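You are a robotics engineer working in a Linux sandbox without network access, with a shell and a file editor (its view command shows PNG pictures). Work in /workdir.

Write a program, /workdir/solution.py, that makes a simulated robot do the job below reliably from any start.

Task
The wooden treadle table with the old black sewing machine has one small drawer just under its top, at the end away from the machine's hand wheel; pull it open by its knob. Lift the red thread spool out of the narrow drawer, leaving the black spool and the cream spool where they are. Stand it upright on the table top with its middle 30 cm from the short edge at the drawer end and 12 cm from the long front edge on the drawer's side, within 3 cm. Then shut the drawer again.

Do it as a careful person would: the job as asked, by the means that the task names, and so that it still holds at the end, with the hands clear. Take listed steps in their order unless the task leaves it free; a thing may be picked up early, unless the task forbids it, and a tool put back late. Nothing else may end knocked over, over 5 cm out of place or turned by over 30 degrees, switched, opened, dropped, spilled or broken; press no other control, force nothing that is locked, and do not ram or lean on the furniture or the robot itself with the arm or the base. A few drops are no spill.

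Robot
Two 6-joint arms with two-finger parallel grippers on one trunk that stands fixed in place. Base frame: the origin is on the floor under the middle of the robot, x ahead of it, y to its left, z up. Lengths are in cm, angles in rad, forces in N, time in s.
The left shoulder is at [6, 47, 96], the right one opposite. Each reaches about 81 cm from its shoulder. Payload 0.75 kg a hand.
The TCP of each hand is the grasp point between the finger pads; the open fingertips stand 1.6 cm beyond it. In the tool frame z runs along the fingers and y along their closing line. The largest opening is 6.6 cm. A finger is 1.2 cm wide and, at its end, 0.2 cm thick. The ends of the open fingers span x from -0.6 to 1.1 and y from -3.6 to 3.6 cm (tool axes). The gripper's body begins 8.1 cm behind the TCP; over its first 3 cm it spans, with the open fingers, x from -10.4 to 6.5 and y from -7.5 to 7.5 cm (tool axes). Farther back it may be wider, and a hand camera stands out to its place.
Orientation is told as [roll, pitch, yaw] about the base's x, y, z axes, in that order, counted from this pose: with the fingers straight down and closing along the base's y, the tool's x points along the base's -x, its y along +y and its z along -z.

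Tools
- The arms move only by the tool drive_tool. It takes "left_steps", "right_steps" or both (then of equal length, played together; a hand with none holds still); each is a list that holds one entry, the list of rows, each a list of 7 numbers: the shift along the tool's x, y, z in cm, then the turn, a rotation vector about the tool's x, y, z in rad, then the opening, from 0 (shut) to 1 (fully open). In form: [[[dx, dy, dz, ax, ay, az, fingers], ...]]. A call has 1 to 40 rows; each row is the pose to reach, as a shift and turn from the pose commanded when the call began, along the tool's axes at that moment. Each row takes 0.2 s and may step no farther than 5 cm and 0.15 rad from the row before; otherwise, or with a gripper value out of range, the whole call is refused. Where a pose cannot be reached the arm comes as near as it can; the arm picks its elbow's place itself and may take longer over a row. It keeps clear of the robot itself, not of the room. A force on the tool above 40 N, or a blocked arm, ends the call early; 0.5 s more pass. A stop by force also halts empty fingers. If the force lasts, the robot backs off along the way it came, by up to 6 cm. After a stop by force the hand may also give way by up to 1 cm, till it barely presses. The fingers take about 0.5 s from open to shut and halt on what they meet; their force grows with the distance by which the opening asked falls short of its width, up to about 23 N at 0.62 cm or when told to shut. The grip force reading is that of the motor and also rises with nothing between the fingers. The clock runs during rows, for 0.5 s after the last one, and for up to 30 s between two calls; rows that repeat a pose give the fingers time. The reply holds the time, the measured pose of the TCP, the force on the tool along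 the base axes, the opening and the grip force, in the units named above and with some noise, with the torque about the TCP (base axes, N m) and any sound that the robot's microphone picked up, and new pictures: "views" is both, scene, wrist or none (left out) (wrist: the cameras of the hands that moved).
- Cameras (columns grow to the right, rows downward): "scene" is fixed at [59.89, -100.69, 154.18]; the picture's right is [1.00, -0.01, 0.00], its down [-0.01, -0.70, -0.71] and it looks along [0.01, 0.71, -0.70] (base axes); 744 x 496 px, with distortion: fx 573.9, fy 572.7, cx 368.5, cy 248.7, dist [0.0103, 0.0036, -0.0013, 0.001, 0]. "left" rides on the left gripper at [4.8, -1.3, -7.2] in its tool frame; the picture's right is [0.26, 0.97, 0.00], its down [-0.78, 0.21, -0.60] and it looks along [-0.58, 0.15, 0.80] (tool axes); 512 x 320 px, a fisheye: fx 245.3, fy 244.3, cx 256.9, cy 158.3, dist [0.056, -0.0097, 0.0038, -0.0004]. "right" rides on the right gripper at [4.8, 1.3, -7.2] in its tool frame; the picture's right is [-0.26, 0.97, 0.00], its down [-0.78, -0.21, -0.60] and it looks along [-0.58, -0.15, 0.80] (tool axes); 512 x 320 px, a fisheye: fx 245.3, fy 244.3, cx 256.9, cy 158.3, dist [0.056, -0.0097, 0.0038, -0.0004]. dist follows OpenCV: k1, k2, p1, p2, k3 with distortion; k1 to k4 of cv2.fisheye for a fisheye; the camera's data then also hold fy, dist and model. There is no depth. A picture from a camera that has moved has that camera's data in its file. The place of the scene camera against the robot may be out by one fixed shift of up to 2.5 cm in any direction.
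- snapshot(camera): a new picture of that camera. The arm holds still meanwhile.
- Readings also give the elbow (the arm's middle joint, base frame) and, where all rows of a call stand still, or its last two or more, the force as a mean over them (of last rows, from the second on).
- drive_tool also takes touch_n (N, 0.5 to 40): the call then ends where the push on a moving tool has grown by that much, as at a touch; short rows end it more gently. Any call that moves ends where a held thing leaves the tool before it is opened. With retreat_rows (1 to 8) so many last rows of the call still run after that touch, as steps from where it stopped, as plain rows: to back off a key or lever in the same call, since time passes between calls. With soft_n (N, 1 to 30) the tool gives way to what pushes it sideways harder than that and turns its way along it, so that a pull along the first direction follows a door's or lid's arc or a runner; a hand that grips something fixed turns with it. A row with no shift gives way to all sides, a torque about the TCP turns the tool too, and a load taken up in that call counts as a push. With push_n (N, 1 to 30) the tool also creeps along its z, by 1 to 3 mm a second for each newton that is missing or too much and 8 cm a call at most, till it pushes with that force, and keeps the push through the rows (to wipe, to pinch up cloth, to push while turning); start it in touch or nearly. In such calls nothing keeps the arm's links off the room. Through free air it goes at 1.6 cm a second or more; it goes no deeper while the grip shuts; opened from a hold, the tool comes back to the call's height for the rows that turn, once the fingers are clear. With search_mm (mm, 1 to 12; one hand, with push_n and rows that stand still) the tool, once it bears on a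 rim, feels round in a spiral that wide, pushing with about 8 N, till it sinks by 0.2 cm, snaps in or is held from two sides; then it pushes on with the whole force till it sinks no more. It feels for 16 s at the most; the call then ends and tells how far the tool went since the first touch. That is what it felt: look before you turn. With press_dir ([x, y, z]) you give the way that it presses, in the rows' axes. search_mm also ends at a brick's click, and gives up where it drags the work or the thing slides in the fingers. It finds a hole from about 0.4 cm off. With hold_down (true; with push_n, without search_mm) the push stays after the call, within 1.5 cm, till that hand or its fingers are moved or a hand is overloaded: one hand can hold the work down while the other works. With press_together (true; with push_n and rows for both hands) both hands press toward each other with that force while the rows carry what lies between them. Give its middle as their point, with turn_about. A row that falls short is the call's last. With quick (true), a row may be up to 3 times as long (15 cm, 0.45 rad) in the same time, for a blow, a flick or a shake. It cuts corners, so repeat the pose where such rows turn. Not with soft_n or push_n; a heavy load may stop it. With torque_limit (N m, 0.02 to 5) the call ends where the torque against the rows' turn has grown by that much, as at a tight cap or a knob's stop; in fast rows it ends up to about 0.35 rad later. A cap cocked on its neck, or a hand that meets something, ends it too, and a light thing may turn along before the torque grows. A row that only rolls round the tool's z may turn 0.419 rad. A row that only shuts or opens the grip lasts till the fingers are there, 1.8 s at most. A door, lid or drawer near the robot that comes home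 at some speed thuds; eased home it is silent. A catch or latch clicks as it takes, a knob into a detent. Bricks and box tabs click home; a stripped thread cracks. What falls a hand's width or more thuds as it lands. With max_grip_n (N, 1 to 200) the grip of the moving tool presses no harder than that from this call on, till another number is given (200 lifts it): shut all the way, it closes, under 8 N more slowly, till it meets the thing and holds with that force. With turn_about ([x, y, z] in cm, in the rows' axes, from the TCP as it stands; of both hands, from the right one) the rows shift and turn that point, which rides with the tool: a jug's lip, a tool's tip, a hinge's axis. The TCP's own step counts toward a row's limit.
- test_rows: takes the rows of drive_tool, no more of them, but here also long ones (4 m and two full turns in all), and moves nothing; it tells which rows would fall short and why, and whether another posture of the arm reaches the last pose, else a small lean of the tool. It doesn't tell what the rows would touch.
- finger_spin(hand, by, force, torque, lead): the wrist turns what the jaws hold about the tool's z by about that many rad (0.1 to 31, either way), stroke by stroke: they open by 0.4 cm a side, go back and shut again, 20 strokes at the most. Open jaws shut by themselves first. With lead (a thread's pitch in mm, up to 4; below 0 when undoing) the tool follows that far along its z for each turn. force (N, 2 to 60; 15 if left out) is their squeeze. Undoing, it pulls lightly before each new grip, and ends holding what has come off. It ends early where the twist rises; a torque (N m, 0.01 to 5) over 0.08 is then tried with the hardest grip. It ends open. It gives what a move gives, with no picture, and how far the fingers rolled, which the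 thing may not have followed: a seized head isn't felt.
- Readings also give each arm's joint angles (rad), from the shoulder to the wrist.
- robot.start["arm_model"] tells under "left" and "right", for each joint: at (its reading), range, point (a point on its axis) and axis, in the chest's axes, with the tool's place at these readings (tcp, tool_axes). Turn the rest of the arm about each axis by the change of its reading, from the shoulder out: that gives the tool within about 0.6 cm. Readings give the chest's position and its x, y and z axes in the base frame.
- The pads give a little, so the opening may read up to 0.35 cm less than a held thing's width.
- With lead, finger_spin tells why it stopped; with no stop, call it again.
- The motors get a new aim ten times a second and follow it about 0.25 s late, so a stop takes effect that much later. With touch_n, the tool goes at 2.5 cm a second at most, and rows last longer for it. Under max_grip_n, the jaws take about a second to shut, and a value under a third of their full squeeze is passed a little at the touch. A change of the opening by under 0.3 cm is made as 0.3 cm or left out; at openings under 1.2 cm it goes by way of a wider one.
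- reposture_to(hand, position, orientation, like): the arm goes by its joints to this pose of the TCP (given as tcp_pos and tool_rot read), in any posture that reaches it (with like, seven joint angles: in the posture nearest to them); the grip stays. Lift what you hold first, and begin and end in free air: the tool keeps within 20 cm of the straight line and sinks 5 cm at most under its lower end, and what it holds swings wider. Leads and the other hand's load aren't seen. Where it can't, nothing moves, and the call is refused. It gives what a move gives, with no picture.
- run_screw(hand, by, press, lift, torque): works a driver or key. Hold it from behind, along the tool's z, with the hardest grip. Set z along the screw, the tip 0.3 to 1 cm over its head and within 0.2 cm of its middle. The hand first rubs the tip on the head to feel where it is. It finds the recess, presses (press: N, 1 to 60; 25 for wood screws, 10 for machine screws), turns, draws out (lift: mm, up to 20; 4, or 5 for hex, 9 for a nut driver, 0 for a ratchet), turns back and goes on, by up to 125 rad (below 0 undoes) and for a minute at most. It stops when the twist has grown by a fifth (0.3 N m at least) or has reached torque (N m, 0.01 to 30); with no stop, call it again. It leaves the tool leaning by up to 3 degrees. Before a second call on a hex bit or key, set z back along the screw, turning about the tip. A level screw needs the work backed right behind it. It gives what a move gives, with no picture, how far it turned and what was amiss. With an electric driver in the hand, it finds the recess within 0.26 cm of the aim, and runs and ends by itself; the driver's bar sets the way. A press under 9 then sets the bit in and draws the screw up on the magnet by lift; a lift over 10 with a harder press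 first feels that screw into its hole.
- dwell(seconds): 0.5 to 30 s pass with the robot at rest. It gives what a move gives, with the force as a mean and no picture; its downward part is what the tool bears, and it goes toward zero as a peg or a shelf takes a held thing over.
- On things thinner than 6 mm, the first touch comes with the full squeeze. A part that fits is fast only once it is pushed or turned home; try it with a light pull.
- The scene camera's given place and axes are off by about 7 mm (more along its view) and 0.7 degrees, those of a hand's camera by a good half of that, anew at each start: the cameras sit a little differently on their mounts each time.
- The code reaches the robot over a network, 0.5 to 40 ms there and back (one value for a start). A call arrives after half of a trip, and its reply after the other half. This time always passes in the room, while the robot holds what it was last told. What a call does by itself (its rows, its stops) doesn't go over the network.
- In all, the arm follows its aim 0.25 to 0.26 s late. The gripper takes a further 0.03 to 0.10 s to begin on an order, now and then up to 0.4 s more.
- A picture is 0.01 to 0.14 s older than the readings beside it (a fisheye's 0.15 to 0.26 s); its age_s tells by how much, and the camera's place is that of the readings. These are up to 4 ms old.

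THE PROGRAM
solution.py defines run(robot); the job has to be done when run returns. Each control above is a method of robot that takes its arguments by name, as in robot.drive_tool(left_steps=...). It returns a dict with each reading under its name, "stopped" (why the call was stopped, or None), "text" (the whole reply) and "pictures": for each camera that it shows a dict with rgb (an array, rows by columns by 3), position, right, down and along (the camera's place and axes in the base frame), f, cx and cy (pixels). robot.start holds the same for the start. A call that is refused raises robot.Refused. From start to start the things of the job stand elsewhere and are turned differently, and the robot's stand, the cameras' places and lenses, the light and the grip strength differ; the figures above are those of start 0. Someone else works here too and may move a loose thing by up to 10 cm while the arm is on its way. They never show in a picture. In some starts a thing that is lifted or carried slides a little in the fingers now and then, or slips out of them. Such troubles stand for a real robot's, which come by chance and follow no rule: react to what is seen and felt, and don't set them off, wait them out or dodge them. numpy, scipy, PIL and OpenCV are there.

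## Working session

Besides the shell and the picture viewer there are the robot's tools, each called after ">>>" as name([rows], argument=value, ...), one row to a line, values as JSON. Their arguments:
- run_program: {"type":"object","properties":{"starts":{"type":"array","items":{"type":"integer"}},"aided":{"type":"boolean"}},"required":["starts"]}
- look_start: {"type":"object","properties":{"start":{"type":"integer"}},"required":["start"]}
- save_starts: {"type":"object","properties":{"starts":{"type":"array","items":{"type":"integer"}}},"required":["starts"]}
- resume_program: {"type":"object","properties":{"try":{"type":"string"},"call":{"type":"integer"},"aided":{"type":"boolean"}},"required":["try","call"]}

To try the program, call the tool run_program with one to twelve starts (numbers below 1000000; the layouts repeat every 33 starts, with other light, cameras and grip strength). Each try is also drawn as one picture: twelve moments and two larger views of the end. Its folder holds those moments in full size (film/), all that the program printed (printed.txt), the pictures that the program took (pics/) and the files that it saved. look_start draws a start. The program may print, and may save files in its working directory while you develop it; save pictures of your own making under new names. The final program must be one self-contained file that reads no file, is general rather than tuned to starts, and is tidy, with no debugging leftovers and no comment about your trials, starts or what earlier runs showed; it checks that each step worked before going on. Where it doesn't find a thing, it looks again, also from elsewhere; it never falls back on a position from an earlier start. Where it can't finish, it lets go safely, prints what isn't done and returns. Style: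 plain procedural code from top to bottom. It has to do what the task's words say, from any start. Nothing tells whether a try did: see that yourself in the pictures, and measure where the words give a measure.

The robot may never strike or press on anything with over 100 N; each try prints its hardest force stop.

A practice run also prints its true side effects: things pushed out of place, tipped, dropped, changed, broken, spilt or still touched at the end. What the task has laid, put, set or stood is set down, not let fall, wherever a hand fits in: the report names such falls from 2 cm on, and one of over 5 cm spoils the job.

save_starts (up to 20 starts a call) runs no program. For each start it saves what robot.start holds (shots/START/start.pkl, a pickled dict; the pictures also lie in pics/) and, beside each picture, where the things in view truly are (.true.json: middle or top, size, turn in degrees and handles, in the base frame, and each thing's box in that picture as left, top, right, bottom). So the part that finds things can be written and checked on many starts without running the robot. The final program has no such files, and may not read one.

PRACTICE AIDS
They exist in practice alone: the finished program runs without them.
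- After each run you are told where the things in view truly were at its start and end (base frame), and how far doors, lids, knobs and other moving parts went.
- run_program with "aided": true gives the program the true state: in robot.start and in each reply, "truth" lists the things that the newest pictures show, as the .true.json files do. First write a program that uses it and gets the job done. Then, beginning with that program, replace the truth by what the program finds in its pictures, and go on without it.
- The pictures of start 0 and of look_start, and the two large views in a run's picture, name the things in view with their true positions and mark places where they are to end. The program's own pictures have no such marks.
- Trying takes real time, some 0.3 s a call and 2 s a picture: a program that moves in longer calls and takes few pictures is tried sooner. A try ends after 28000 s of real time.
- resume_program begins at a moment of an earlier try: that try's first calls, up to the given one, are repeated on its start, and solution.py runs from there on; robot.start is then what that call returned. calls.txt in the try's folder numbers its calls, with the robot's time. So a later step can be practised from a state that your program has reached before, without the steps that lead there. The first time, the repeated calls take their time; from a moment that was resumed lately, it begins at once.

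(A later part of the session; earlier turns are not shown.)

>>> run_program(starts=[610,643,676,709,742,601,634,347,606,639,617,631])

```text
start 610: the program ran to its end; ended at 1033 s after 389 calls; force stops 3, the hardest at 40 N; side effects: none; picture: runs/073_start610/film.png
truly, at the start (base frame, cm): treadle table drawer middle [59.1, 5.9, 68.4], slid to 0.0 (shut 0.0, open 22.5); treadle table top top [75.5, -16.5, 76.0], turned -70.0 degrees
truly, at the end (base frame, cm): treadle table drawer middle [59.1, 5.9, 68.4], slid to 0.0 (shut 0.0, open 22.5); thread spool middle [63.6, -12.0, 78.5], turned 84.0 degrees; treadle table top top [75.5, -16.5, 76.0], turned -70.0 degrees
truly, parts that move: treadle table drawer slides from 0 (shut) to 225 (open) mm: 0 at the start, 0 to 224 on the way, 0 at the end; old sewing machine hand wheel turns from 0 (shut) to 360 (open) degrees: -0 at the start, -0 to -0 on the way, -0 at the end
The red spool stands at its place and the drawer is shut.

start 643: the program ran to its end; ended at 801 s after 318 calls; force stops 0; side effects: none; picture: runs/073_start643/film.png
truly, at the start (base frame, cm): treadle table drawer middle [59.1, 5.8, 68.4], slid to 0.0 (shut 0.0, open 22.5); treadle table top top [75.5, -16.5, 76.0], turned -70.0 degrees
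truly, at the end (base frame, cm): treadle table drawer middle [59.1, 5.8, 68.4], slid to 0.03 (shut 0.0, open 22.5); thread spool middle [63.6, -12.4, 78.5], turned 111.0 degrees; treadle table top top [75.5, -16.5, 76.0], turned -70.0 degrees
truly, parts that move: treadle table drawer slides from 0 (shut) to 225 (open) mm: 0 at the start, 0 to 225 on the way, 0.3 at the end; old sewing machine hand wheel turns from 0 (shut) to 360 (open) degrees: -0 at the start, -0 to -0 on the way, -0 at the end
The red spool stands at its place and the drawer is shut.

start 676: the program ran to its end; ended at 1238 s after 476 calls; force stops 1, the hardest at 40 N; side effects: none; picture: runs/073_start676/film.png
truly, at the start (base frame, cm): treadle table drawer middle [59.1, 5.9, 68.4], slid to 0.0 (shut 0.0, open 22.5); treadle table top top [75.5, -16.5, 76.0], turned -70.0 degrees
truly, at the end (base frame, cm): treadle table drawer middle [59.1, 5.8, 68.4], slid to 0.04 (shut 0.0, open 22.5); thread spool middle [64.0, -12.8, 78.5], turned 168.0 degrees; treadle table top top [75.5, -16.5, 76.0], turned -70.0 degrees
truly, parts that move: treadle table drawer slides from 0 (shut) to 225 (open) mm: 0 at the start, 0 to 224 on the way, 0.4 at the end; old sewing machine hand wheel turns from 0 (shut) to 360 (open) degrees: -0 at the start, -0 to -0 on the way, -0 at the end
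The red spool stands at its place and the drawer is shut.

start 709: the program ran to its end; ended at 964 s after 386 calls; force stops 2, the hardest at 40 N; side effects: none; picture: runs/073_start709/film.png
truly, at the start (base frame, cm): treadle table drawer middle [59.1, 5.8, 68.4], slid to 0.0 (shut 0.0, open 22.5); treadle table top top [75.5, -16.5, 76.0], turned -70.0 degrees
truly, at the end (base frame, cm): treadle table drawer middle [59.1, 5.8, 68.4], slid to -0.0 (shut 0.0, open 22.5); thread spool middle [63.7, -12.1, 78.5], turned 91.0 degrees; treadle table top top [75.5, -16.5, 76.0], turned -70.0 degrees
truly, parts that move: treadle table drawer slides from 0 (shut) to 225 (open) mm: 0 at the start, 0 to 225 on the way, -0 at the end; old sewing machine hand wheel turns from 0 (shut) to 360 (open) degrees: -0 at the start, -0 to -0 on the way, -0 at the end
The red spool stands at its place and the drawer is shut.

start 742: the program ran to its end; ended at 1093 s after 421 calls; force stops 2, the hardest at 44 N; side effects: old spool was pushed out of place; picture: runs/073_start742/film.png
truly, at the start (base frame, cm): treadle table drawer middle [59.1, 5.8, 68.4], slid to 0.0 (shut 0.0, open 22.5); treadle table top top [75.5, -16.5, 76.0], turned -70.0 degrees
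truly, at the end (base frame, cm): treadle table drawer middle [59.1, 5.8, 68.4], slid to -0.0 (shut 0.0, open 22.5); thread spool middle [63.4, -12.4, 78.5], turned 88.0 degrees; treadle table top top [75.5, -16.5, 76.0], turned -70.0 degrees
truly, parts that move: treadle table drawer slides from 0 (shut) to 225 (open) mm: 0 at the start, 0 to 225 on the way, -0 at the end; old sewing machine hand wheel turns from 0 (shut) to 360 (open) degrees: -0 at the start, -0 to -0 on the way, -0 at the end
The red spool stands at its place and the drawer is shut.

start 601: the program ran to its end; ended at 329 s after 177 calls; force stops 1, the hardest at 40 N; side effects: none; picture: runs/073_start601/film.png
truly, at the start (base frame, cm): treadle table drawer middle [59.1, 10.9, 68.4], slid to 0.0 (shut 0.0, open 22.5); treadle table top top [75.5, -11.5, 76.0], turned -70.0 degrees
truly, at the end (base frame, cm): treadle table drawer middle [59.1, 10.9, 68.4], slid to 0.0 (shut 0.0, open 22.5); thread spool middle [63.5, -7.7, 78.5], turned -94.0 degrees; treadle table top top [75.5, -11.5, 76.0], turned -70.0 degrees
truly, parts that move: treadle table drawer slides from 0 (shut) to 225 (open) mm: 0 at the start, 0 to 225 on the way, 0 at the end; old sewing machine hand wheel turns from 0 (shut) to 360 (open) degrees: -0 at the start, -0 to -0 on the way, -0 at the end
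The red spool stands at its place and the drawer is shut.

start 634: the program ran to its end; ended at 334 s after 175 calls; force stops 0; side effects: none; picture: runs/073_start634/film.png
truly, at the start (base frame, cm): treadle table drawer middle [59.1, 10.9, 68.4], slid to 0.0 (shut 0.0, open 22.5); treadle table top top [75.5, -11.5, 76.0], turned -70.0 degrees
truly, at the end (base frame, cm): treadle table drawer middle [59.1, 10.9, 68.4], slid to -0.0 (shut 0.0, open 22.5); thread spool middle [63.5, -7.8, 78.5], turned -93.0 degrees; treadle table top top [75.5, -11.5, 76.0], turned -70.0 degrees
truly, parts that move: treadle table drawer slides from 0 (shut) to 225 (open) mm: 0 at the start, 0 to 225 on the way, -0 at the end; old sewing machine hand wheel turns from 0 (shut) to 360 (open) degrees: -0 at the start, -0 to -0 on the way, -0 at the end
The red spool stands at its place and the drawer is shut.

start 347: the program ran to its end; ended at 595 s after 250 calls; force stops 1, the hardest at 40 N; side effects: none; picture: runs/073_start347/film.png
truly, at the start (base frame, cm): treadle table drawer middle [59.1, 10.8, 68.4], slid to 0.0 (shut 0.0, open 22.5); treadle table top top [75.5, -11.5, 76.0], turned -70.0 degrees
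truly, at the end (base frame, cm): treadle table drawer middle [59.1, 10.8, 68.4], slid to -0.0 (shut 0.0, open 22.5); thread spool middle [63.6, -7.7, 78.5], turned 179.0 degrees; treadle table top top [75.5, -11.5, 76.0], turned -70.0 degrees
truly, parts that move: treadle table drawer slides from 0 (shut) to 225 (open) mm: 0 at the start, 0 to 225 on the way, -0 at the end; old sewing machine hand wheel turns from 0 (shut) to 360 (open) degrees: -0 at the start, -0 to -0 on the way, -0 at the end
The red spool stands at its place and the drawer is shut.

start 606: the program ran to its end; ended at 744 s after 312 calls; force stops 0; side effects: none; picture: runs/073_start606/film.png
truly, at the start (base frame, cm): treadle table drawer middle [59.1, 5.9, 68.4], slid to 0.0 (shut 0.0, open 22.5); treadle table top top [75.5, -16.5, 76.0], turned -70.0 degrees
truly, at the end (base frame, cm): treadle table drawer middle [59.1, 5.9, 68.4], slid to -0.0 (shut 0.0, open 22.5); thread spool middle [63.7, -12.1, 78.5], turned 112.0 degrees; treadle table top top [75.5, -16.5, 76.0], turned -70.0 degrees
truly, parts that move: treadle table drawer slides from 0 (shut) to 225 (open) mm: 0 at the start, 0 to 225 on the way, -0 at the end; old sewing machine hand wheel turns from 0 (shut) to 360 (open) degrees: -0 at the start, -0 to -0 on the way, -0 at the end
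The red spool stands at its place and the drawer is shut.

start 639: the program ran to its end; ended at 719 s after 316 calls; force stops 1, the hardest at 40 N; side effects: none; picture: runs/073_start639/film.png
truly, at the start (base frame, cm): treadle table drawer middle [59.1, 5.9, 68.4], slid to 0.0 (shut 0.0, open 22.5); treadle table top top [75.5, -16.5, 76.0], turned -70.0 degrees
truly, at the end (base frame, cm): treadle table drawer middle [59.1, 5.9, 68.4], slid to -0.0 (shut 0.0, open 22.5); thread spool middle [63.9, -12.4, 78.5], turned 98.0 degrees; treadle table top top [75.5, -16.5, 76.0], turned -70.0 degrees
truly, parts that move: treadle table drawer slides from 0 (shut) to 225 (open) mm: 0 at the start, 0 to 223.6 on the way, -0 at the end; old sewing machine hand wheel turns from 0 (shut) to 360 (open) degrees: -0 at the start, -0 to -0 on the way, -0 at the end
The red spool stands at its place and the drawer is shut.

start 617: the program ran to its end; ended at 675 s after 286 calls; force stops 1, the hardest at 40 N; side effects: none; picture: runs/073_start617/film.png
truly, at the start (base frame, cm): treadle table drawer middle [60.1, -2.3, 68.4], slid to 0.0 (shut 0.0, open 22.5); treadle table top top [55.9, -29.7, 76.0], turned -115.0 degrees; old sewing machine hand wheel middle [56.9, -54.6, 89.2], turned to -0.0 degrees (shut 0.0, open 360.0)
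truly, at the end (base frame, cm): treadle table drawer middle [60.1, -2.3, 68.4], slid to -0.0 (shut 0.0, open 22.5); thread spool middle [50.5, -18.0, 78.5], turned 142.0 degrees; treadle table top top [55.9, -29.7, 76.0], turned -115.0 degrees; old sewing machine hand wheel middle [56.9, -54.6, 89.2], turned to -0.0 degrees (shut 0.0, open 360.0)
truly, parts that move: treadle table drawer slides from 0 (shut) to 225 (open) mm: 0 at the start, 0 to 225 on the way, -0 at the end; old sewing machine hand wheel turns from 0 (shut) to 360 (open) degrees: -0 at the start, -0 to -0 on the way, -0 at the end
The red spool stands at its place and the drawer is shut.

start 631: the program ran to its end; ended at 791 s after 324 calls; force stops 1, the hardest at 40 N; side effects: none; picture: runs/073_start631/film.png
truly, at the start (base frame, cm): treadle table drawer middle [60.1, -2.3, 68.4], slid to 0.0 (shut 0.0, open 22.5); treadle table top top [55.9, -29.7, 76.0], turned -115.0 degrees; old sewing machine hand wheel middle [56.9, -54.6, 89.2], turned to -0.0 degrees (shut 0.0, open 360.0)
truly, at the end (base frame, cm): treadle table drawer middle [60.1, -2.3, 68.4], slid to -0.0 (shut 0.0, open 22.5); thread spool middle [50.7, -17.7, 78.5], turned -134.0 degrees; treadle table top top [55.9, -29.7, 76.0], turned -115.0 degrees; old sewing machine hand wheel middle [56.9, -54.6, 89.2], turned to -0.0 degrees (shut 0.0, open 360.0)
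truly, parts that move: treadle table drawer slides from 0 (shut) to 225 (open) mm: 0 at the start, 0 to 225 on the way, -0 at the end; old sewing machine hand wheel turns from 0 (shut) to 360 (open) degrees: -0 at the start, -0 to -0 on the way, -0 at the end
The red spool stands at its place and the drawer is shut.
```

```bash
cd /workdir && cat > tr2.py <<'EOF'
import sys,re
for r in sys.argv[1:]:
    print(r)
    for l in open(f'runs/{r}/notes.txt'):
        n=l.split(']')[0][1:]
        if 'standing' in l:
            f=[eval(x) for x in re.findall(r'\[[^\]]*,[^\]]*\]',l)]
            if not f: continue
            red=max(f,key=lambda x:x[3]); print('\n  ',n,'red' if red[3]>4 else '',red[:2],'others',[(*x[:2],round(x[2])) for x in f if x is not red],end=' ')
        elif 'coax choice' in l: p=l.split(None,6); print(p[3][0],p[4],p[5],'hook' if p[6].count(',')==7 else 'roll',p[6].strip()[:64].replace(' ',''),end='')
        elif 'pinched' in l: print('pinched',end='')
    print()
EOF
python3 tr2.py 073_start742 073_start676 073_start610 073_start709 073_start643
```

```text
073_start742

   66 red [4.88, -8.83] others [(-1.06, -8.42, 75), (-13.09, -8.48, 47)] r -0.03 0.63 roll [10.53,54.6,97.26,1.13,0.47,0.63,0.8,17.16,13.46]
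   97 red [4.57, -8.36] others [(-1.5, -8.48, 75), (-13.12, -8.48, 47)] r 0.0 1.0 roll [14.57,62.91,-108.52,1.25,1.05,1.0,0.64,18.68,16.99]
   121 red [4.6, -8.33] others [(-1.49, -8.45, 73), (-13.11, -8.48, 45)] r 0.01 0.72 roll [10.5,57.12,103.13,1.04,0.51,0.68,0.74,26.22,4.39]
   151 red [3.92, -8.43] others [(-2.12, -8.4, 72), (-13.14, -8.48, 45)] r 0.02 1.1 roll [9.85,63.14,72.39,1.25,1.17,1.1,0.6,27.14,-11.23]
   181 red [4.0, -8.32] others [(-2.73, -8.92, 80), (-13.09, -8.48, 44)] r 0.13 0.71 roll [9.03,54.57,96.88,0.97,0.62,0.71,0.73,23.51,-0.86]
   211 red [3.08, -8.32] others [(-3.2, -8.92, 77), (-13.15, -8.48, 44)] r 0.3 0.62 roll [15.84,54.02,95.33,0.79,0.49,0.6,0.8,16.81,19.76]
   239 red [3.59, -8.26] others [(-3.23, -8.8, 82), (-13.11, -8.45, 45)] r 0.02 1.06 roll [14.48,61.42,73.31,1.23,1.09,1.03,0.6,19.56,16.3]
   265 red [3.49, -8.42] others [(-3.23, -8.81, 73), (-13.08, -8.48, 44)] r 0.1 0.87 roll [10.95,54.62,95.56,0.95,0.76,0.9,0.66,22.59,9.34]
   294 red [2.49, -8.4] others [(-3.79, -8.8, 83), (-13.11, -8.48, 45)] r 0.04 9.14 hook [11.26,62.0,-90.0,0.61,0.08,20.61,25.6,7.88]
   322 red [-3.04, -12.27] others [(-3.79, -8.77, 83), (-13.11, -8.48, 46)] r 0.79 5.46 hook [8.76,50.72,-90.0,1.2,0.6,30.93,-0.21,5.74]
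   343 red [-7.94, -12.87] others [(-3.76, -8.77, 87), (-13.1, -8.48, 45)] pinched
   383  [-13.07, -8.45] others [(-3.76, -8.77, 80)] 
073_start676

   50 red [5.02, -8.99] others [(-0.98, -8.45, 66), (-13.04, -8.45, 49)] r -0.05 0.65 roll [11.13,54.53,96.87,1.15,0.5,0.65,0.63,18.88,-12.13]
   81 red [4.68, -8.39] others [(-1.19, -8.45, 67), (-13.09, -8.42, 45)] r 0.01 0.73 roll [9.92,63.27,73.11,1.25,0.74,0.73,0.66,13.66,-3.49]
   112 red [4.82, -8.4] others [(-1.4, -8.67, 70), (-13.06, -8.45, 47)] r -0.06 0.85 roll [11.33,63.41,71.94,1.36,0.89,0.85,0.61,15.89,4.66]
   144 red [4.85, -8.44] others [(-1.85, -8.48, 66), (-13.01, -8.45, 45)] r -0.03 0.87 roll [13.15,63.36,-110.0,1.25,0.91,0.87,0.74,16.39,5.45]
   174 red [4.76, -8.43] others [(-2.51, -8.55, 75), (-13.03, -8.42, 46)] r 0.01 0.85 roll [14.19,56.15,96.88,1.22,1.16,0.85,0.61,13.21,-0.87]
   206 red [4.02, -8.48] others [(-2.59, -8.59, 76), (-12.99, -8.48, 45)] r 0.0 1.14 roll [10.73,63.59,70.6,1.25,1.19,1.14,0.54,6.53,-10.42]
   237 red [4.17, -8.4] others [(-3.11, -8.65, 71), (-13.0, -8.45, 46)] r 0.18 0.65 roll [9.71,54.75,95.59,0.97,0.64,0.65,0.64,18.85,1.24]
   267 red [3.18, -8.4] others [(-3.1, -8.68, 81), (-13.02, -8.45, 47)] r 0.06 0.88 roll [14.58,59.78,76.22,1.21,1.13,1.08,0.6,20.84,18.95]
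   296 red [2.09, -8.4] others [(-3.17, -8.58, 83), (-13.04, -8.45, 45)] r 0.09 8.25 hook [18.67,62.0,-90.0,0.65,0.13,20.59,25.17,7.37]
   323 red [-2.51, -12.9] others [(-3.16, -8.58, 80), (-12.97, -8.45, 49)] r 0.79 4.66 hook [3.02,50.54,-90.0,1.2,0.6,35.4,-0.1,5.75]
   345 red [-7.04, -13.2] others [(-3.19, -8.61, 78), (-13.01, -8.45, 48)] pinchedpinched
   436  [-13.01, -8.48] others [(-3.26, -8.59, 76)] 
073_start610

   50 red [5.12, -8.86] others [(-1.04, -8.51, 72), (-13.03, -8.49, 45)] r -0.05 0.6 roll [10.66,54.64,97.44,1.16,0.44,0.6,0.74,26.51,-13.19]
   81 red [4.63, -8.36] others [(-1.03, -8.48, 75), (-13.05, -8.45, 47)] r 0.05 0.63 roll [9.78,63.27,72.2,1.25,0.61,0.62,0.66,23.82,20.0]
   111 red [4.63, -8.4] others [(-1.22, -8.45, 65), (-13.05, -8.48, 45)] r -0.02 0.98 roll [13.38,63.03,-109.28,1.25,1.07,0.98,0.79,22.11,-17.21]
   140 red [4.94, -8.33] others [(-1.83, -8.59, 67), (-13.05, -8.45, 45)] r -0.03 0.92 roll [11.12,63.54,71.85,1.33,0.91,0.89,0.59,14.27,-3.14]
   172 red [4.69, -8.45] others [(-2.49, -8.62, 74), (-13.05, -8.48, 48)] r 0.03 0.71 roll [10.54,54.95,96.26,1.12,0.69,0.71,0.68,19.44,6.94]
   203 red [3.97, -8.19] others [(-2.46, -8.68, 68), (-13.06, -8.45, 48)] r 0.06 1.05 roll [12.64,63.2,72.31,1.25,1.04,1.02,0.6,20.1,5.56]
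   233 red [3.14, -8.39] others [(-2.84, -8.37, 70), (-13.05, -8.48, 45)] r 0.22 0.87 roll [12.23,60.69,74.63,1.04,0.9,0.88,0.6,18.09,-9.14]
   262 red [2.2, -8.39] others [(-2.87, -8.34, 71), (-13.05, -8.48, 48)] r 0.08 8.56 hook [16.64,61.92,-90.0,0.62,0.11,20.56,26.21,8.0]
   289 red [-3.01, -13.15] others [(-2.85, -8.34, 78), (-13.05, -8.48, 47)] r 0.79 3.55 hook [-5.16,50.54,-90.0,1.2,0.6,22.51,0.03,4.99]
   311 red [-6.98, -12.52] others [(-2.9, -8.34, 75), (-13.05, -8.48, 48)] pinched
   351  [-12.98, -8.45] others [(-2.92, -8.37, 68)] 
073_start709

   51 red [5.01, -8.83] others [(-1.09, -8.48, 57), (-13.12, -8.45, 48)] r -0.11 1.05 roll [13.17,62.44,-108.05,1.33,1.09,1.05,0.51,8.66,-10.23]
   82 red [5.52, -8.78] others [(-1.52, -8.68, 66), (-13.13, -8.48, 47)] r -0.11 0.61 roll [11.4,55.09,96.26,1.25,0.46,0.61,0.63,11.09,-2.83]
   110 red [5.07, -8.55] others [(-1.55, -8.68, 68), (-13.11, -8.45, 46)] r -0.09 0.62 roll [10.71,54.92,96.64,1.15,0.47,0.62,0.6,13.13,-7.51]
   141 red [4.59, -8.28] others [(-1.69, -8.65, 59), (-13.15, -8.48, 46)] r -0.03 0.67 roll [16.45,62.17,-106.75,1.28,0.74,0.63,0.61,17.57,-7.01]
   170 red [4.65, -8.33] others [(-2.0, -8.43, 63), (-13.1, -8.48, 46)] r -0.05 1.51 roll [13.87,60.18,81.8,1.39,1.49,1.47,0.53,9.28,-6.72]
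   202 red [4.21, -8.47] others [(-2.86, -8.7, 65), (-13.09, -8.45, 47)] r -0.02 0.6 roll [16.99,61.32,-108.43,1.2,0.67,0.6,0.63,18.22,-4.06]
   230 red [3.51, -8.37] others [(-2.95, -8.49, 55), (-13.12, -8.45, 47)] r 0.02 0.98 roll [14.9,59.49,76.92,1.25,1.0,0.95,0.64,14.04,-1.98]
   260 red [2.39, -8.43] others [(-2.96, -8.49, 57), (-13.06, -8.48, 43)] r 0.07 8.55 hook [17.29,61.98,-90.0,0.38,0.14,20.53,23.96,7.45]
   287 red [-2.37, -12.8] others [(-2.98, -8.49, 73), (-13.11, -8.45, 45)] r 0.79 4.67 hook [0.85,50.55,-90.0,1.2,0.6,43.79,0.08,5.76]
   309 red [-7.61, -12.92] others [(-2.98, -8.49, 68), (-13.12, -8.45, 46)] pinched
   346  [-13.08, -8.45] others [(-2.98, -8.49, 61)] 
073_start643

   68 red [5.02, -8.78] others [(-1.06, -8.48, 73), (-13.11, -8.48, 44)] r -0.04 0.62 roll [10.34,54.49,96.88,1.15,0.46,0.62,0.8,26.87,12.14]
   99 red [4.58, -8.37] others [(-1.37, -8.45, 77), (-13.11, -8.45, 45)] r 0.0 1.02 roll [13.95,62.94,-108.65,1.26,1.07,1.02,0.66,25.45,-7.93]
   128 red [4.51, -8.37] others [(-1.75, -8.73, 74), (-13.12, -8.45, 45)] r 0.05 0.79 roll [9.87,54.55,97.17,1.06,0.61,0.77,0.79,17.67,13.22]
   159 red [3.73, -8.4] others [(-2.4, -8.59, 74), (-13.13, -8.48, 44)] r 0.03 0.89 roll [12.96,61.42,73.26,1.22,0.92,0.89,0.64,18.5,11.93]
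   189 red [2.84, -8.43] others [(-2.39, -8.45, 73), (-13.11, -8.45, 46)] r -0.02 7.68 hook [10.29,62.0,90.0,0.3,0.05,21.3,28.0,6.64]
   219 red [-1.66, -11.99] others [(-2.38, -8.45, 79), (-13.12, -8.45, 49)] r 0.79 5.3 hook [0.41,50.54,-90.0,1.2,0.6,25.19,-0.14,6.34]
   242 red [-6.99, -12.02] others [(-2.41, -8.45, 77), (-13.12, -8.45, 47)] pinched
   280  [-13.11, -8.42] others [(-2.48, -8.48, 78)] 
```

```bash
cd /workdir && ls && wc -l src/*.py && cat src/f_stroke.py
```

```text
ba.pkl
case.py
col.py
cx.sh
d1.py
d2.py
d3.py
d4.py
d5.py
d6.py
d7.py
d8.py
dev.py
dev_pre.py
ds.py
ds2.py
e1.py
e10.py
e11.py
e12.py
e13.py
e2.py
e3.py
e4.py
e5.py
e6.py
e7.py
e8.py
e9.py
ed.py
exp1.py
exp2.py
exp3.py
exp4.py
exp5.py
final.sh
fing.py
fr.pkl
full.sh
geo.py
goal.py
kin.py
lagv.py
lib.py
lib2.py
ln.sh
looks.pkl
m0.png
m1.png
m2.png
mk.sh
mont.py
mot.py
mp.py
nt.sh
o0.txt
o1.txt
o2.txt
old_sol.py
ov.py
p1.py
p10.py
p11.py
p12.py
p2.py
p3.py
p4.py
p5.py
p6.py
p7.py
p8.py
p9.py
pics
pnp.py
pnp2.py
q1.py
q2.py
q3.py
q4.py
q5.py
q6.py
r1.py
r2.py
r3.py
r4.py
r5.py
r6.py
r7.py
r8.py
r9.py
ride.py
rs.sh
runs
s1.py
s10.py
s11.py
s12.py
s13.py
s14.py
s15.py
s16.py
s17.py
s18.py
s19.py
s2.py
s20.py
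s21.py
s22.py
s23.py
s24.py
s25.py
s26.py
s27.py
s28.py
s29.py
s3.py
s30.py
s31.py
s32.py
s33.py
s34.py
s35.py
s36.py
s37.py
s4.py
s5.py
s6.py
s7.py
s8.py
s9.py
shots
show.py
solution.py
src
src_bak10
src_bak5
src_bak6
src_bak7
src_bak7b
src_bak8
src_bak9
start0
stops.py
survey.pkl
surveys.pkl
sv.py
t1.py
t2.py
t3.py
t4.py
t5.py
t6.py
tr.py
tr2.py
vis0.py
z.png
z2.png
  107 src/a_base.py
  129 src/b_arm.py
  131 src/c_shape.py
  230 src/d_see.py
  121 src/d_spools.py
  396 src/e_move.py
  366 src/f_spool.py
  201 src/f_stroke.py
   83 src/g_job.py
   39 src/z_dev.py
 1803 total
# ---------------------------------------------------------------- coaxing the spool out of a tight place

LANE = WALL_INNER - SPOOL_RADIUS
FLAT_PITCH = 65.5
HOOK_REACH = 3.2
OPEN_FINGERS = np.vstack([(FINGER + [0, FULL_OPENING / 2, 0]) * [1, side, 1] for side in (-1, 1)])


def walls(world):
    """The side walls and the front wall: the way to each, and how far that way a spool's middle can be."""
    return np.array([[0, 1, 0, LANE + DRAWER_V], [0, -1, 0, LANE - DRAWER_V],
                     [-1, 0, 0, world['pulled'] - DRAWER_FRONT - SPOOL_RADIUS]])


def wall_gap(wall, middles):
    return wall[3] - middles @ wall[:3]


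def crowding(world, middles):
    """The gap that a spool standing at each of these places has to the other spools."""
    gaps = [np.linalg.norm((middles - other[0])[..., :2], axis=-1) - 2 * SPOOL_RADIUS for other in world['others']]
    return np.min([np.full(middles.shape[:-1], 9.0), *gaps], axis=0)


def prospects(world):
    """A function that rates places in the drawer: by the most open place to be reached from there, less the way."""
    step, front = 0.25, DRAWER_FRONT + SPOOL_RADIUS - world['pulled']
    ticks = np.arange(front - 1, 9.0, step), DRAWER_V + np.arange(-LANE, LANE + step, step)
    places = np.stack(np.meshgrid(*ticks, [STANDING_LEVEL], indexing='ij'), -1)[:, :, 0]
    u, beside, crowd = places[..., 0], LANE - abs(places[..., 1] - DRAWER_V), crowding(world, places)
    lengthwise = ramp(-u, 3, 7) * ramp(u - front, 0, 4)
    openness = 10 * np.minimum(np.minimum(beside + 1.2 * lengthwise, 2), np.minimum(0.3 - 0.6 * u, 0.7 * crowd))
    costs, rating = step * np.array([[4, 3, 4], [2.5, 0, 2.5], [1.6, 1, 1.6]]), openness
    for _ in range(len(u)):
        rating = np.maximum(rating, grey_dilation(rating, structure=-costs) - 2 * np.maximum(0.3 - crowd, 0))
    return lambda middles: map_coordinates(rating, (middles - places[0, 0]).T[:2] / step, order=1, mode='nearest')


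def gain_at(world, rating, ends):
    """How much better off the red spool is at these ends. Where no hook gets at it, any free way outward is a gain."""
    middle, reach = world['red'][0], 0 if world['dead ends'] else HOOK_REACH
    outward = (middle[0] - np.maximum(ends[:, 0], reach - 0.5)) * (crowding(world, ends) > 0.3)
    gain = rating(ends) - rating(middle[None])
    return np.maximum(gain, outward) if middle[0] > reach else gain


def lower_tip(axes):
    """The outer edge of the lower one of the open fingertips, for each of these stacked axes."""
    return FINGERTIP - np.outer(np.sign(axes[:, 2, 1]), [0, FULL_OPENING / 2 + FINGER_SECTIONS[-1, 4], 0])


def pad_slope(axes):
    """How steeply the lower finger's pad slopes, in degrees: along that line it keeps its gap to the top's edge."""
    return np.degrees(np.arcsin(-axes[:, 2, 2])) - 5


def stroke_stops(axes, tips, heading, slope):
    """The tool's positions for these places of the lower fingertip, with the ways in and out under the top's edge.

    The way out rises at least as steeply as the finger's pad, so that the finger drags no other spool along.
    """
    slopes = slope, np.maximum(slope, pad_slope(axes))
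    mouths = [tip - np.clip(tip[:, :1] + 1.5, 2, 10) * attitude(heading, 90 - rise)[..., 2]
              for tip, rise in zip((tips[0], tips[-1]), slopes)]
    stands = [backed_off((mouth, axes), 3.0)[0] for mouth in mouths]
    return placing(lower_tip(axes), axes, [stands[0], mouths[0], *tips, mouths[1], stands[1]])[0]


def hook_stroke(spool, rows):
    """The lower finger's sloping back is laid on the spool's far rim and draws it along.

    Like roll_stroke it returns the tool's axes, its stops, the way to press, the spool's end and the stroke's worth.
    """
    heading, pitch, spin, over, lift, slope, veer, length = rows.T
    axes, dip = attitude(heading, pitch, 0, spin), over * np.tan(np.radians(FLAT_PITCH - pitch))
    touch = spool[0] + (SPOOL_RADIUS + over)[:, None] * level_way(heading) + np.outer(SPOOL_HEIGHT / 2 - dip, UP)
    drag = -length[:, None] * level_way(heading + veer)
    tips = [touch + np.outer(dip + lift, UP), touch, touch + drag / 2, touch + drag, touch + drag + np.outer(dip + 0.7, UP)]
    worth = 0.4 * ramp(FLAT_PITCH - pitch, 2, 10) + 0.4 * ramp(over, 0, 0.9) + 0.2 * ramp(slope, 3, 20)
    worth += 0.3 * lift - (veer / 50)**2 - 0.75
    return axes, stroke_stops(axes, tips, heading, slope), -0.45 * UP, spool[0] + drag, worth


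def roll_stroke(wall, lengthwise, spool, rows):
    """The lower fingertip presses the spool to a wall and rolls it along that."""
    heading, pitch, spin, depth, behind, length, aside, slope, veer = rows.T
    axes, toward, gap = attitude(heading, pitch, 0, spin), wall[:3], wall_gap(wall, spool[0])
    points = spread_out(placing(lower_tip(axes), axes, -np.outer(depth, UP)), OPEN_FINGERS)
    points[np.linalg.norm(points[..., :2], axis=-1) > 4.5] = 9.0
    tips, worth = [], 0.6 * ramp(depth, 0.7, 1.25) + 0.8 * ramp(aside, 0.1, 0.6) - 0.3 * max(gap - 0.8, 0) - 1.3
    for rolled in (0 * length, length / 2, length, length + 0.35):
        along = points @ lengthwise + (rolled - behind)[:, None]
        reach = np.where(abs(along) < SPOOL_RADIUS, points @ toward + np.sqrt(abs(SPOOL_RADIUS**2 - along**2)), -9)
        # Only the finger's inner edge, which is every other point, bites, and only well below the spool's rim.
        biting, touching = np.where(points[..., 2] < -0.45, reach, -9)[:, ::2], np.where(points[..., 2] < 0, reach, -9)
        ahead = along[np.arange(len(rows)), 2 * biting.argmax(1)]
        worth -= 2 * np.maximum(touching.max(1) - biting.max(1) - 0.08, 0) + 2 * np.maximum(abs(ahead + 0.4) - 0.8, 0)
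        shift = np.c_[2 * rolled - behind, gap - biting.max(1), SPOOL_HEIGHT / 2 - depth]
        tips.append(spool[0] + shift @ [lengthwise, toward, UP])
    lift = np.clip(1.9 * length * np.tan(np.radians(pad_slope(axes))), 0.5, 1.3)
    tips = [tips[0] - np.outer(gap + aside, toward), *tips[:3], tips[2] - np.outer(aside, toward) + np.outer(lift, UP)]
    end = spool[0] + gap * toward + np.outer(length, lengthwise)
    return axes, stroke_stops(axes, tips, heading + veer, slope), 0.85 * toward, end, worth


def stroke_room(world, arm, axes, stops, press):
    """The least room that the hand has along each stroke, the arm's ease, and how long it runs close to other spools.

    The fingertips may brush another spool a little toward its wall; the rest of the hand keeps well clear.
    """
    local, others, gaps, closeness = hand_points(arm['name'], FULL_OPENING), world['others'], [], []
    hand, at_tip, at_body = local @ np.swapaxes(axes, 1, 2), local[:, 2] > -2.5, local[:, 2] < -6
    brushed = [(middle + [0, np.copysign(min(LANE - abs(middle[1] - DRAWER_V), 0.6), middle[1] - DRAWER_V), 0], axis)
               for middle, axis in others]
    for index in (0, 1, 1.2, 1.4, 1.6, 1.8, 2, 3, 3.5, 4, 4.5, 5, 6, 6.25, 6.5, 7):
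        first, share = int(index), index % 1
        points = hand + (stops[first] + share * (stops[first + 1] - stops[first]))[:, None]
        points += 0.4 * (3 <= index <= 5) * press * [1, 1, 0]
        tips, fingers = spools_gap(points[:, at_tip], brushed), spools_gap(points[:, ~at_tip], others)
        clear = room_gap(world, points) - world['caution'] - 0.2 * (index < 1.3)
        # A finger that is laid on a spool can give way to the top's edge, but only a little before it wedges.
        gaps += [np.minimum(clear + 0.1, 3 * clear + 0.22) if press[2] else clear - 0.1,
                 tips + 0.2, fingers, spools_gap(points[:, at_body], others) - 0.45]
        closeness.append(np.maximum(0.7 - np.minimum(tips, fingers), 0))
        if index <= 2:
            gaps.append(spools_gap(points, [world['red']]) - 0.1)
    ease = np.min([arm_ease(world, arm, (stops[i], axes)) for i in (0, 3, 5, 8)], axis=0)
    return np.min(gaps, axis=0), ease, np.mean(closeness, axis=0)


def plan_stroke(world, arm):
    """The best stroke for this arm: its merit, its room, its gain, its kind and its row of figures."""
    red, rating, best = world['red'], prospects(world), (-np.inf,)
    hook = [(0.3, 1.2), (0.05, 0.6), (3, 45), (-28, 28), (1, 8)]
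    roll = [(0.7, 1.8), (0, 1.8), (0.6, 1.8), (0.15, 0.8)]
    choices = [(hook_stroke, [(-45, 45), (35, 62), (spin, spin), *hook]) for spin in (-90, 90)]
    for wall in walls(world):
        ways = np.cross(UP, wall[:3]) * [[1], [-1]]
        ways = ways[ways[:, 0] <= 0] if red[0][0] > 0 else ways
        kind = partial(roll_stroke, wall, ways[np.argmax(rating(red[0] + 1.2 * ways))])
        for side in (-1, 1) if wall_gap(wall, red[0]) < 2 else ():
            flat = [(-45, 45), (50, 80), (90 * side - 20, 90 * side + 20), *roll, (0, 30), (-20, 20)]
            steep = [(-120, 120), (-30, 30), (5 * side - 4, 5 * side + 4), *roll, (70, 90), (0, 0)]
            choices.append((kind, flat if red[0][0] > -3 else steep))
    for kind, bounds in choices:
        def merit(rows):
            axes, stops, press, end, worth = kind(red, rows)
            room, ease, closeness = stroke_room(world, arm, axes, stops, press)
            bump = np.min([crowding(world, red[0] + share * (end - red[0])) - 0.3 for share in (0.25, 0.5, 0.75, 1)]
                          + [wall_gap(wall, end) for wall in walls(world)], axis=0)
            gain = gain_at(world, rating, end)
            worth += 0.35 * np.log(np.maximum(gain, 0) + 0.2) + 2 * np.minimum(gain - 0.35, 0) + np.minimum(bump, 0)
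            worth += np.interp(room, (-5, 0, 0.3, 1), (-20, 0, 0.5, 0.8)) - 0.6 * closeness
            return worth + np.minimum(1.5 * ease - 0.7, 0.12 * np.minimum(ease, 1.5) - 0.15)

        row, value = search(merit, bounds, 32)
        axes, stops, press, end, worth = kind(red, row[None])
        room, ease, _ = stroke_room(world, arm, axes, stops, press)
        note('coax plan', arm['name'], len(row), value, 'room', room[0], 'ease', ease[0], 'worth', worth[0], 'end', end[0, :2] - [0, DRAWER_V], row)  # DEV
        if value > best[0]:
            best = value, min(room[0], ease[0]), gain_at(world, rating, end)[0], kind, row
    return best


def without_drift(world, arm, press):
    """The arm yields mostly across its own plane; a press aimed more that way doesn't make the hand drift aside."""
    shoulder = carry(inverse(table_pose(world['state'])), SHOULDER[arm['name']])
    across = unit(np.cross(UP, world['red'][0] - shoulder))
    yielding = across * (across @ press) + 0.08 * press
    return press + np.clip(yielding * (press @ press) / (press @ yielding) - press, -0.6, 0.6)


def stroke(robot, world, arm, kind, row):
    def stop(index, pressed=False):
        axes, stops, press, _, _ = kind(world['red'], row[None])
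        return stops[index, 0] + pressed * without_drift(world, arm, press), axes[0]

    arm['opening'] = FULL_OPENING
    if not unchanged(world, approach(robot, world, arm, stop(0))):
        return
    go(robot, world, arm, [stop(1)], 1.0)
    way_out = [stop(1), stop(0)]
    undisturbed = unchanged(world, look(robot, world, arm))
    if undisturbed and feel_toward(robot, world, arm, [stop(2)], 0.6, 0.45):
        dev_truth(robot, world, arm, 'beside')  # DEV
        go(robot, world, arm, [stop(3), stop(3, True)], 0.2, 0)
        note('  pressed', tool_pose(world, arm)[0] - stop(3)[0], arm['force'])  # DEV
        dev_truth(robot, world, arm, 'pressed')  # DEV
        for index in (4, 5):
            follow(robot, arm, readings_for(world, arm, way_through(stop(index - 1, True), [stop(index, True)], 0.25)), 0)
            note('  dragged', tool_pose(world, arm)[0] - stop(index)[0], arm['force'])  # DEV
            dev_truth(robot, world, arm, 'dragged')  # DEV
        go(robot, world, arm, [stop(6)], 0.3)
        way_out = [stop(7), stop(8)]
        world['red'], world['caution'] = (kind(world['red'], row[None])[3][0], UP), world['caution'] / 2
    elif undisturbed:
        world['caution'] += 0.08
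    go(robot, world, arm, way_out, 0.7)
    dev_truth(robot, world, arm, 'out')  # DEV
```

```bash
cd /workdir && cat src/g_job.py && cat tr2.py
```

```text
# ---------------------------------------------------------------- the job

def move_drawer(robot, world, target):
    setbacks = 0
    while (left := abs(world['pulled'] - target)) > 0.4:
        if setbacks > 7:
            raise Unfinished('the drawer did not go all the way')
        slide_drawer(robot, world, target)
        setbacks += abs(world['pulled'] - target) > left - 1


def best_plan(world, plan):
    """The better of the two arms' plans: the arm's name, the room that the plan has, and its other parts."""
    arms = world['arms']
    plans = {name: plan(world, arms[name]) for name in HANDS}
    name = max(HANDS, key=lambda name: plans[name][0] + 0.1 * (name == world['working']) - 0.25 * arms[name]['misses'])
    return name, *plans[name][1:]


def bring_spool(robot, world):
    """Look for the red spool and coax or carry it on, till it is seen to stand at its place."""
    wanted_room = 0.3
    for _ in range(30):
        find_red(robot, world, (-1)**world['dead ends'])
        dev_mark(world)  # DEV
        middle, axis = red = world['red']
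        if on_top(red) and upright(axis) and np.linalg.norm(middle[:2] - GOAL) < 2:
            return
        in_drawer = upright(axis) and not on_top(red)
        name, room, row = (None, -1, None) if in_drawer and middle[0] > 1.5 else best_plan(world, plan_pinch)
        if in_drawer and room < wanted_room:
            if world['pulled'] < DRAWER_TRAVEL - 0.6:
                move_drawer(robot, world, DRAWER_TRAVEL)
                continue
            stroking, leeway, gain, kind, figures = best_plan(world, plan_stroke)
            note('coax choice', stroking, leeway, gain, figures)  # DEV
            if (gain > 0.3 and leeway > -0.05) or (room < 0 and gain > 0.1 and leeway > -0.2):
                stroke(robot, world, use_arm(robot, world, stroking), kind, figures)
                world['dead ends'] = 0
                continue
        if room < -0.2:
            world['dead ends'], world['caution'] = world['dead ends'] + 1, 0.0
            if world['dead ends'] > 5:
                raise Unfinished('there is no room to take the red spool')
            continue
        arm = use_arm(robot, world, name)
        if pinch(robot, world, arm, row):
            stand_spool(robot, world, arm)
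        else:
            wanted_room, arm['misses'] = wanted_room + 0.15, arm['misses'] + 1
    raise Unfinished('the red spool did not get to its place')


def run(robot):
    world = {'pulled': 0.0, 'others': [], 'red': None, 'working': None, 'caution': 0.0, 'dead ends': 0,
             'state': np.zeros(len(FIRST_DOUBT)), 'covariance': np.diag(FIRST_DOUBT**2),
             'arms': {name: new_arm(robot, name) for name in HANDS}}
    steps_left = ['open the drawer', 'stand the red spool at its place', 'shut the drawer']
    try:
        dev_truth(robot, world, None, '')  # DEV
        locate_table(robot, world)
        move_drawer(robot, world, DRAWER_TRAVEL)
        steps_left.pop(0)
        bring_spool(robot, world)
        steps_left.pop(0)
        if not others_in_place(robot, world):
            print('Not done as asked: one of the other spools no longer stands where it stood.')
        world['others'] = []
        move_drawer(robot, world, 0.0)
        steps_left = ['make sure that the red spool is still at its place']
        bring_spool(robot, world)
        print('The red spool stands at its place and the drawer is shut.')
    except (Unfinished, robot.Refused) as reason:
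        print(f"Stopped because {reason}. Not done: {'; '.join(steps_left)}.")
    if world['working']:
        arm = world['arms'][world['working']]
        with suppress(robot.Refused):
            if arm['held']:
                set_down(robot, world, arm)
            set_fingers(robot, arm, FULL_OPENING)
            park(robot, arm)


import sys,re
for r in sys.argv[1:]:
    print(r)
    for l in open(f'runs/{r}/notes.txt'):
        n=l.split(']')[0][1:]
        if 'standing' in l:
            f=[eval(x) for x in re.findall(r'\[[^\]]*,[^\]]*\]',l)]
            if not f: continue
            red=max(f,key=lambda x:x[3]); print('\n  ',n,'red' if red[3]>4 else '',red[:2],'others',[(*x[:2],round(x[2])) for x in f if x is not red],end=' ')
        elif 'coax choice' in l: p=l.split(None,6); print(p[3][0],p[4],p[5],'hook' if p[6].count(',')==7 else 'roll',p[6].strip()[:64].replace(' ',''),end='')
        elif 'pinched' in l: print('pinched',end='')
    print()
```

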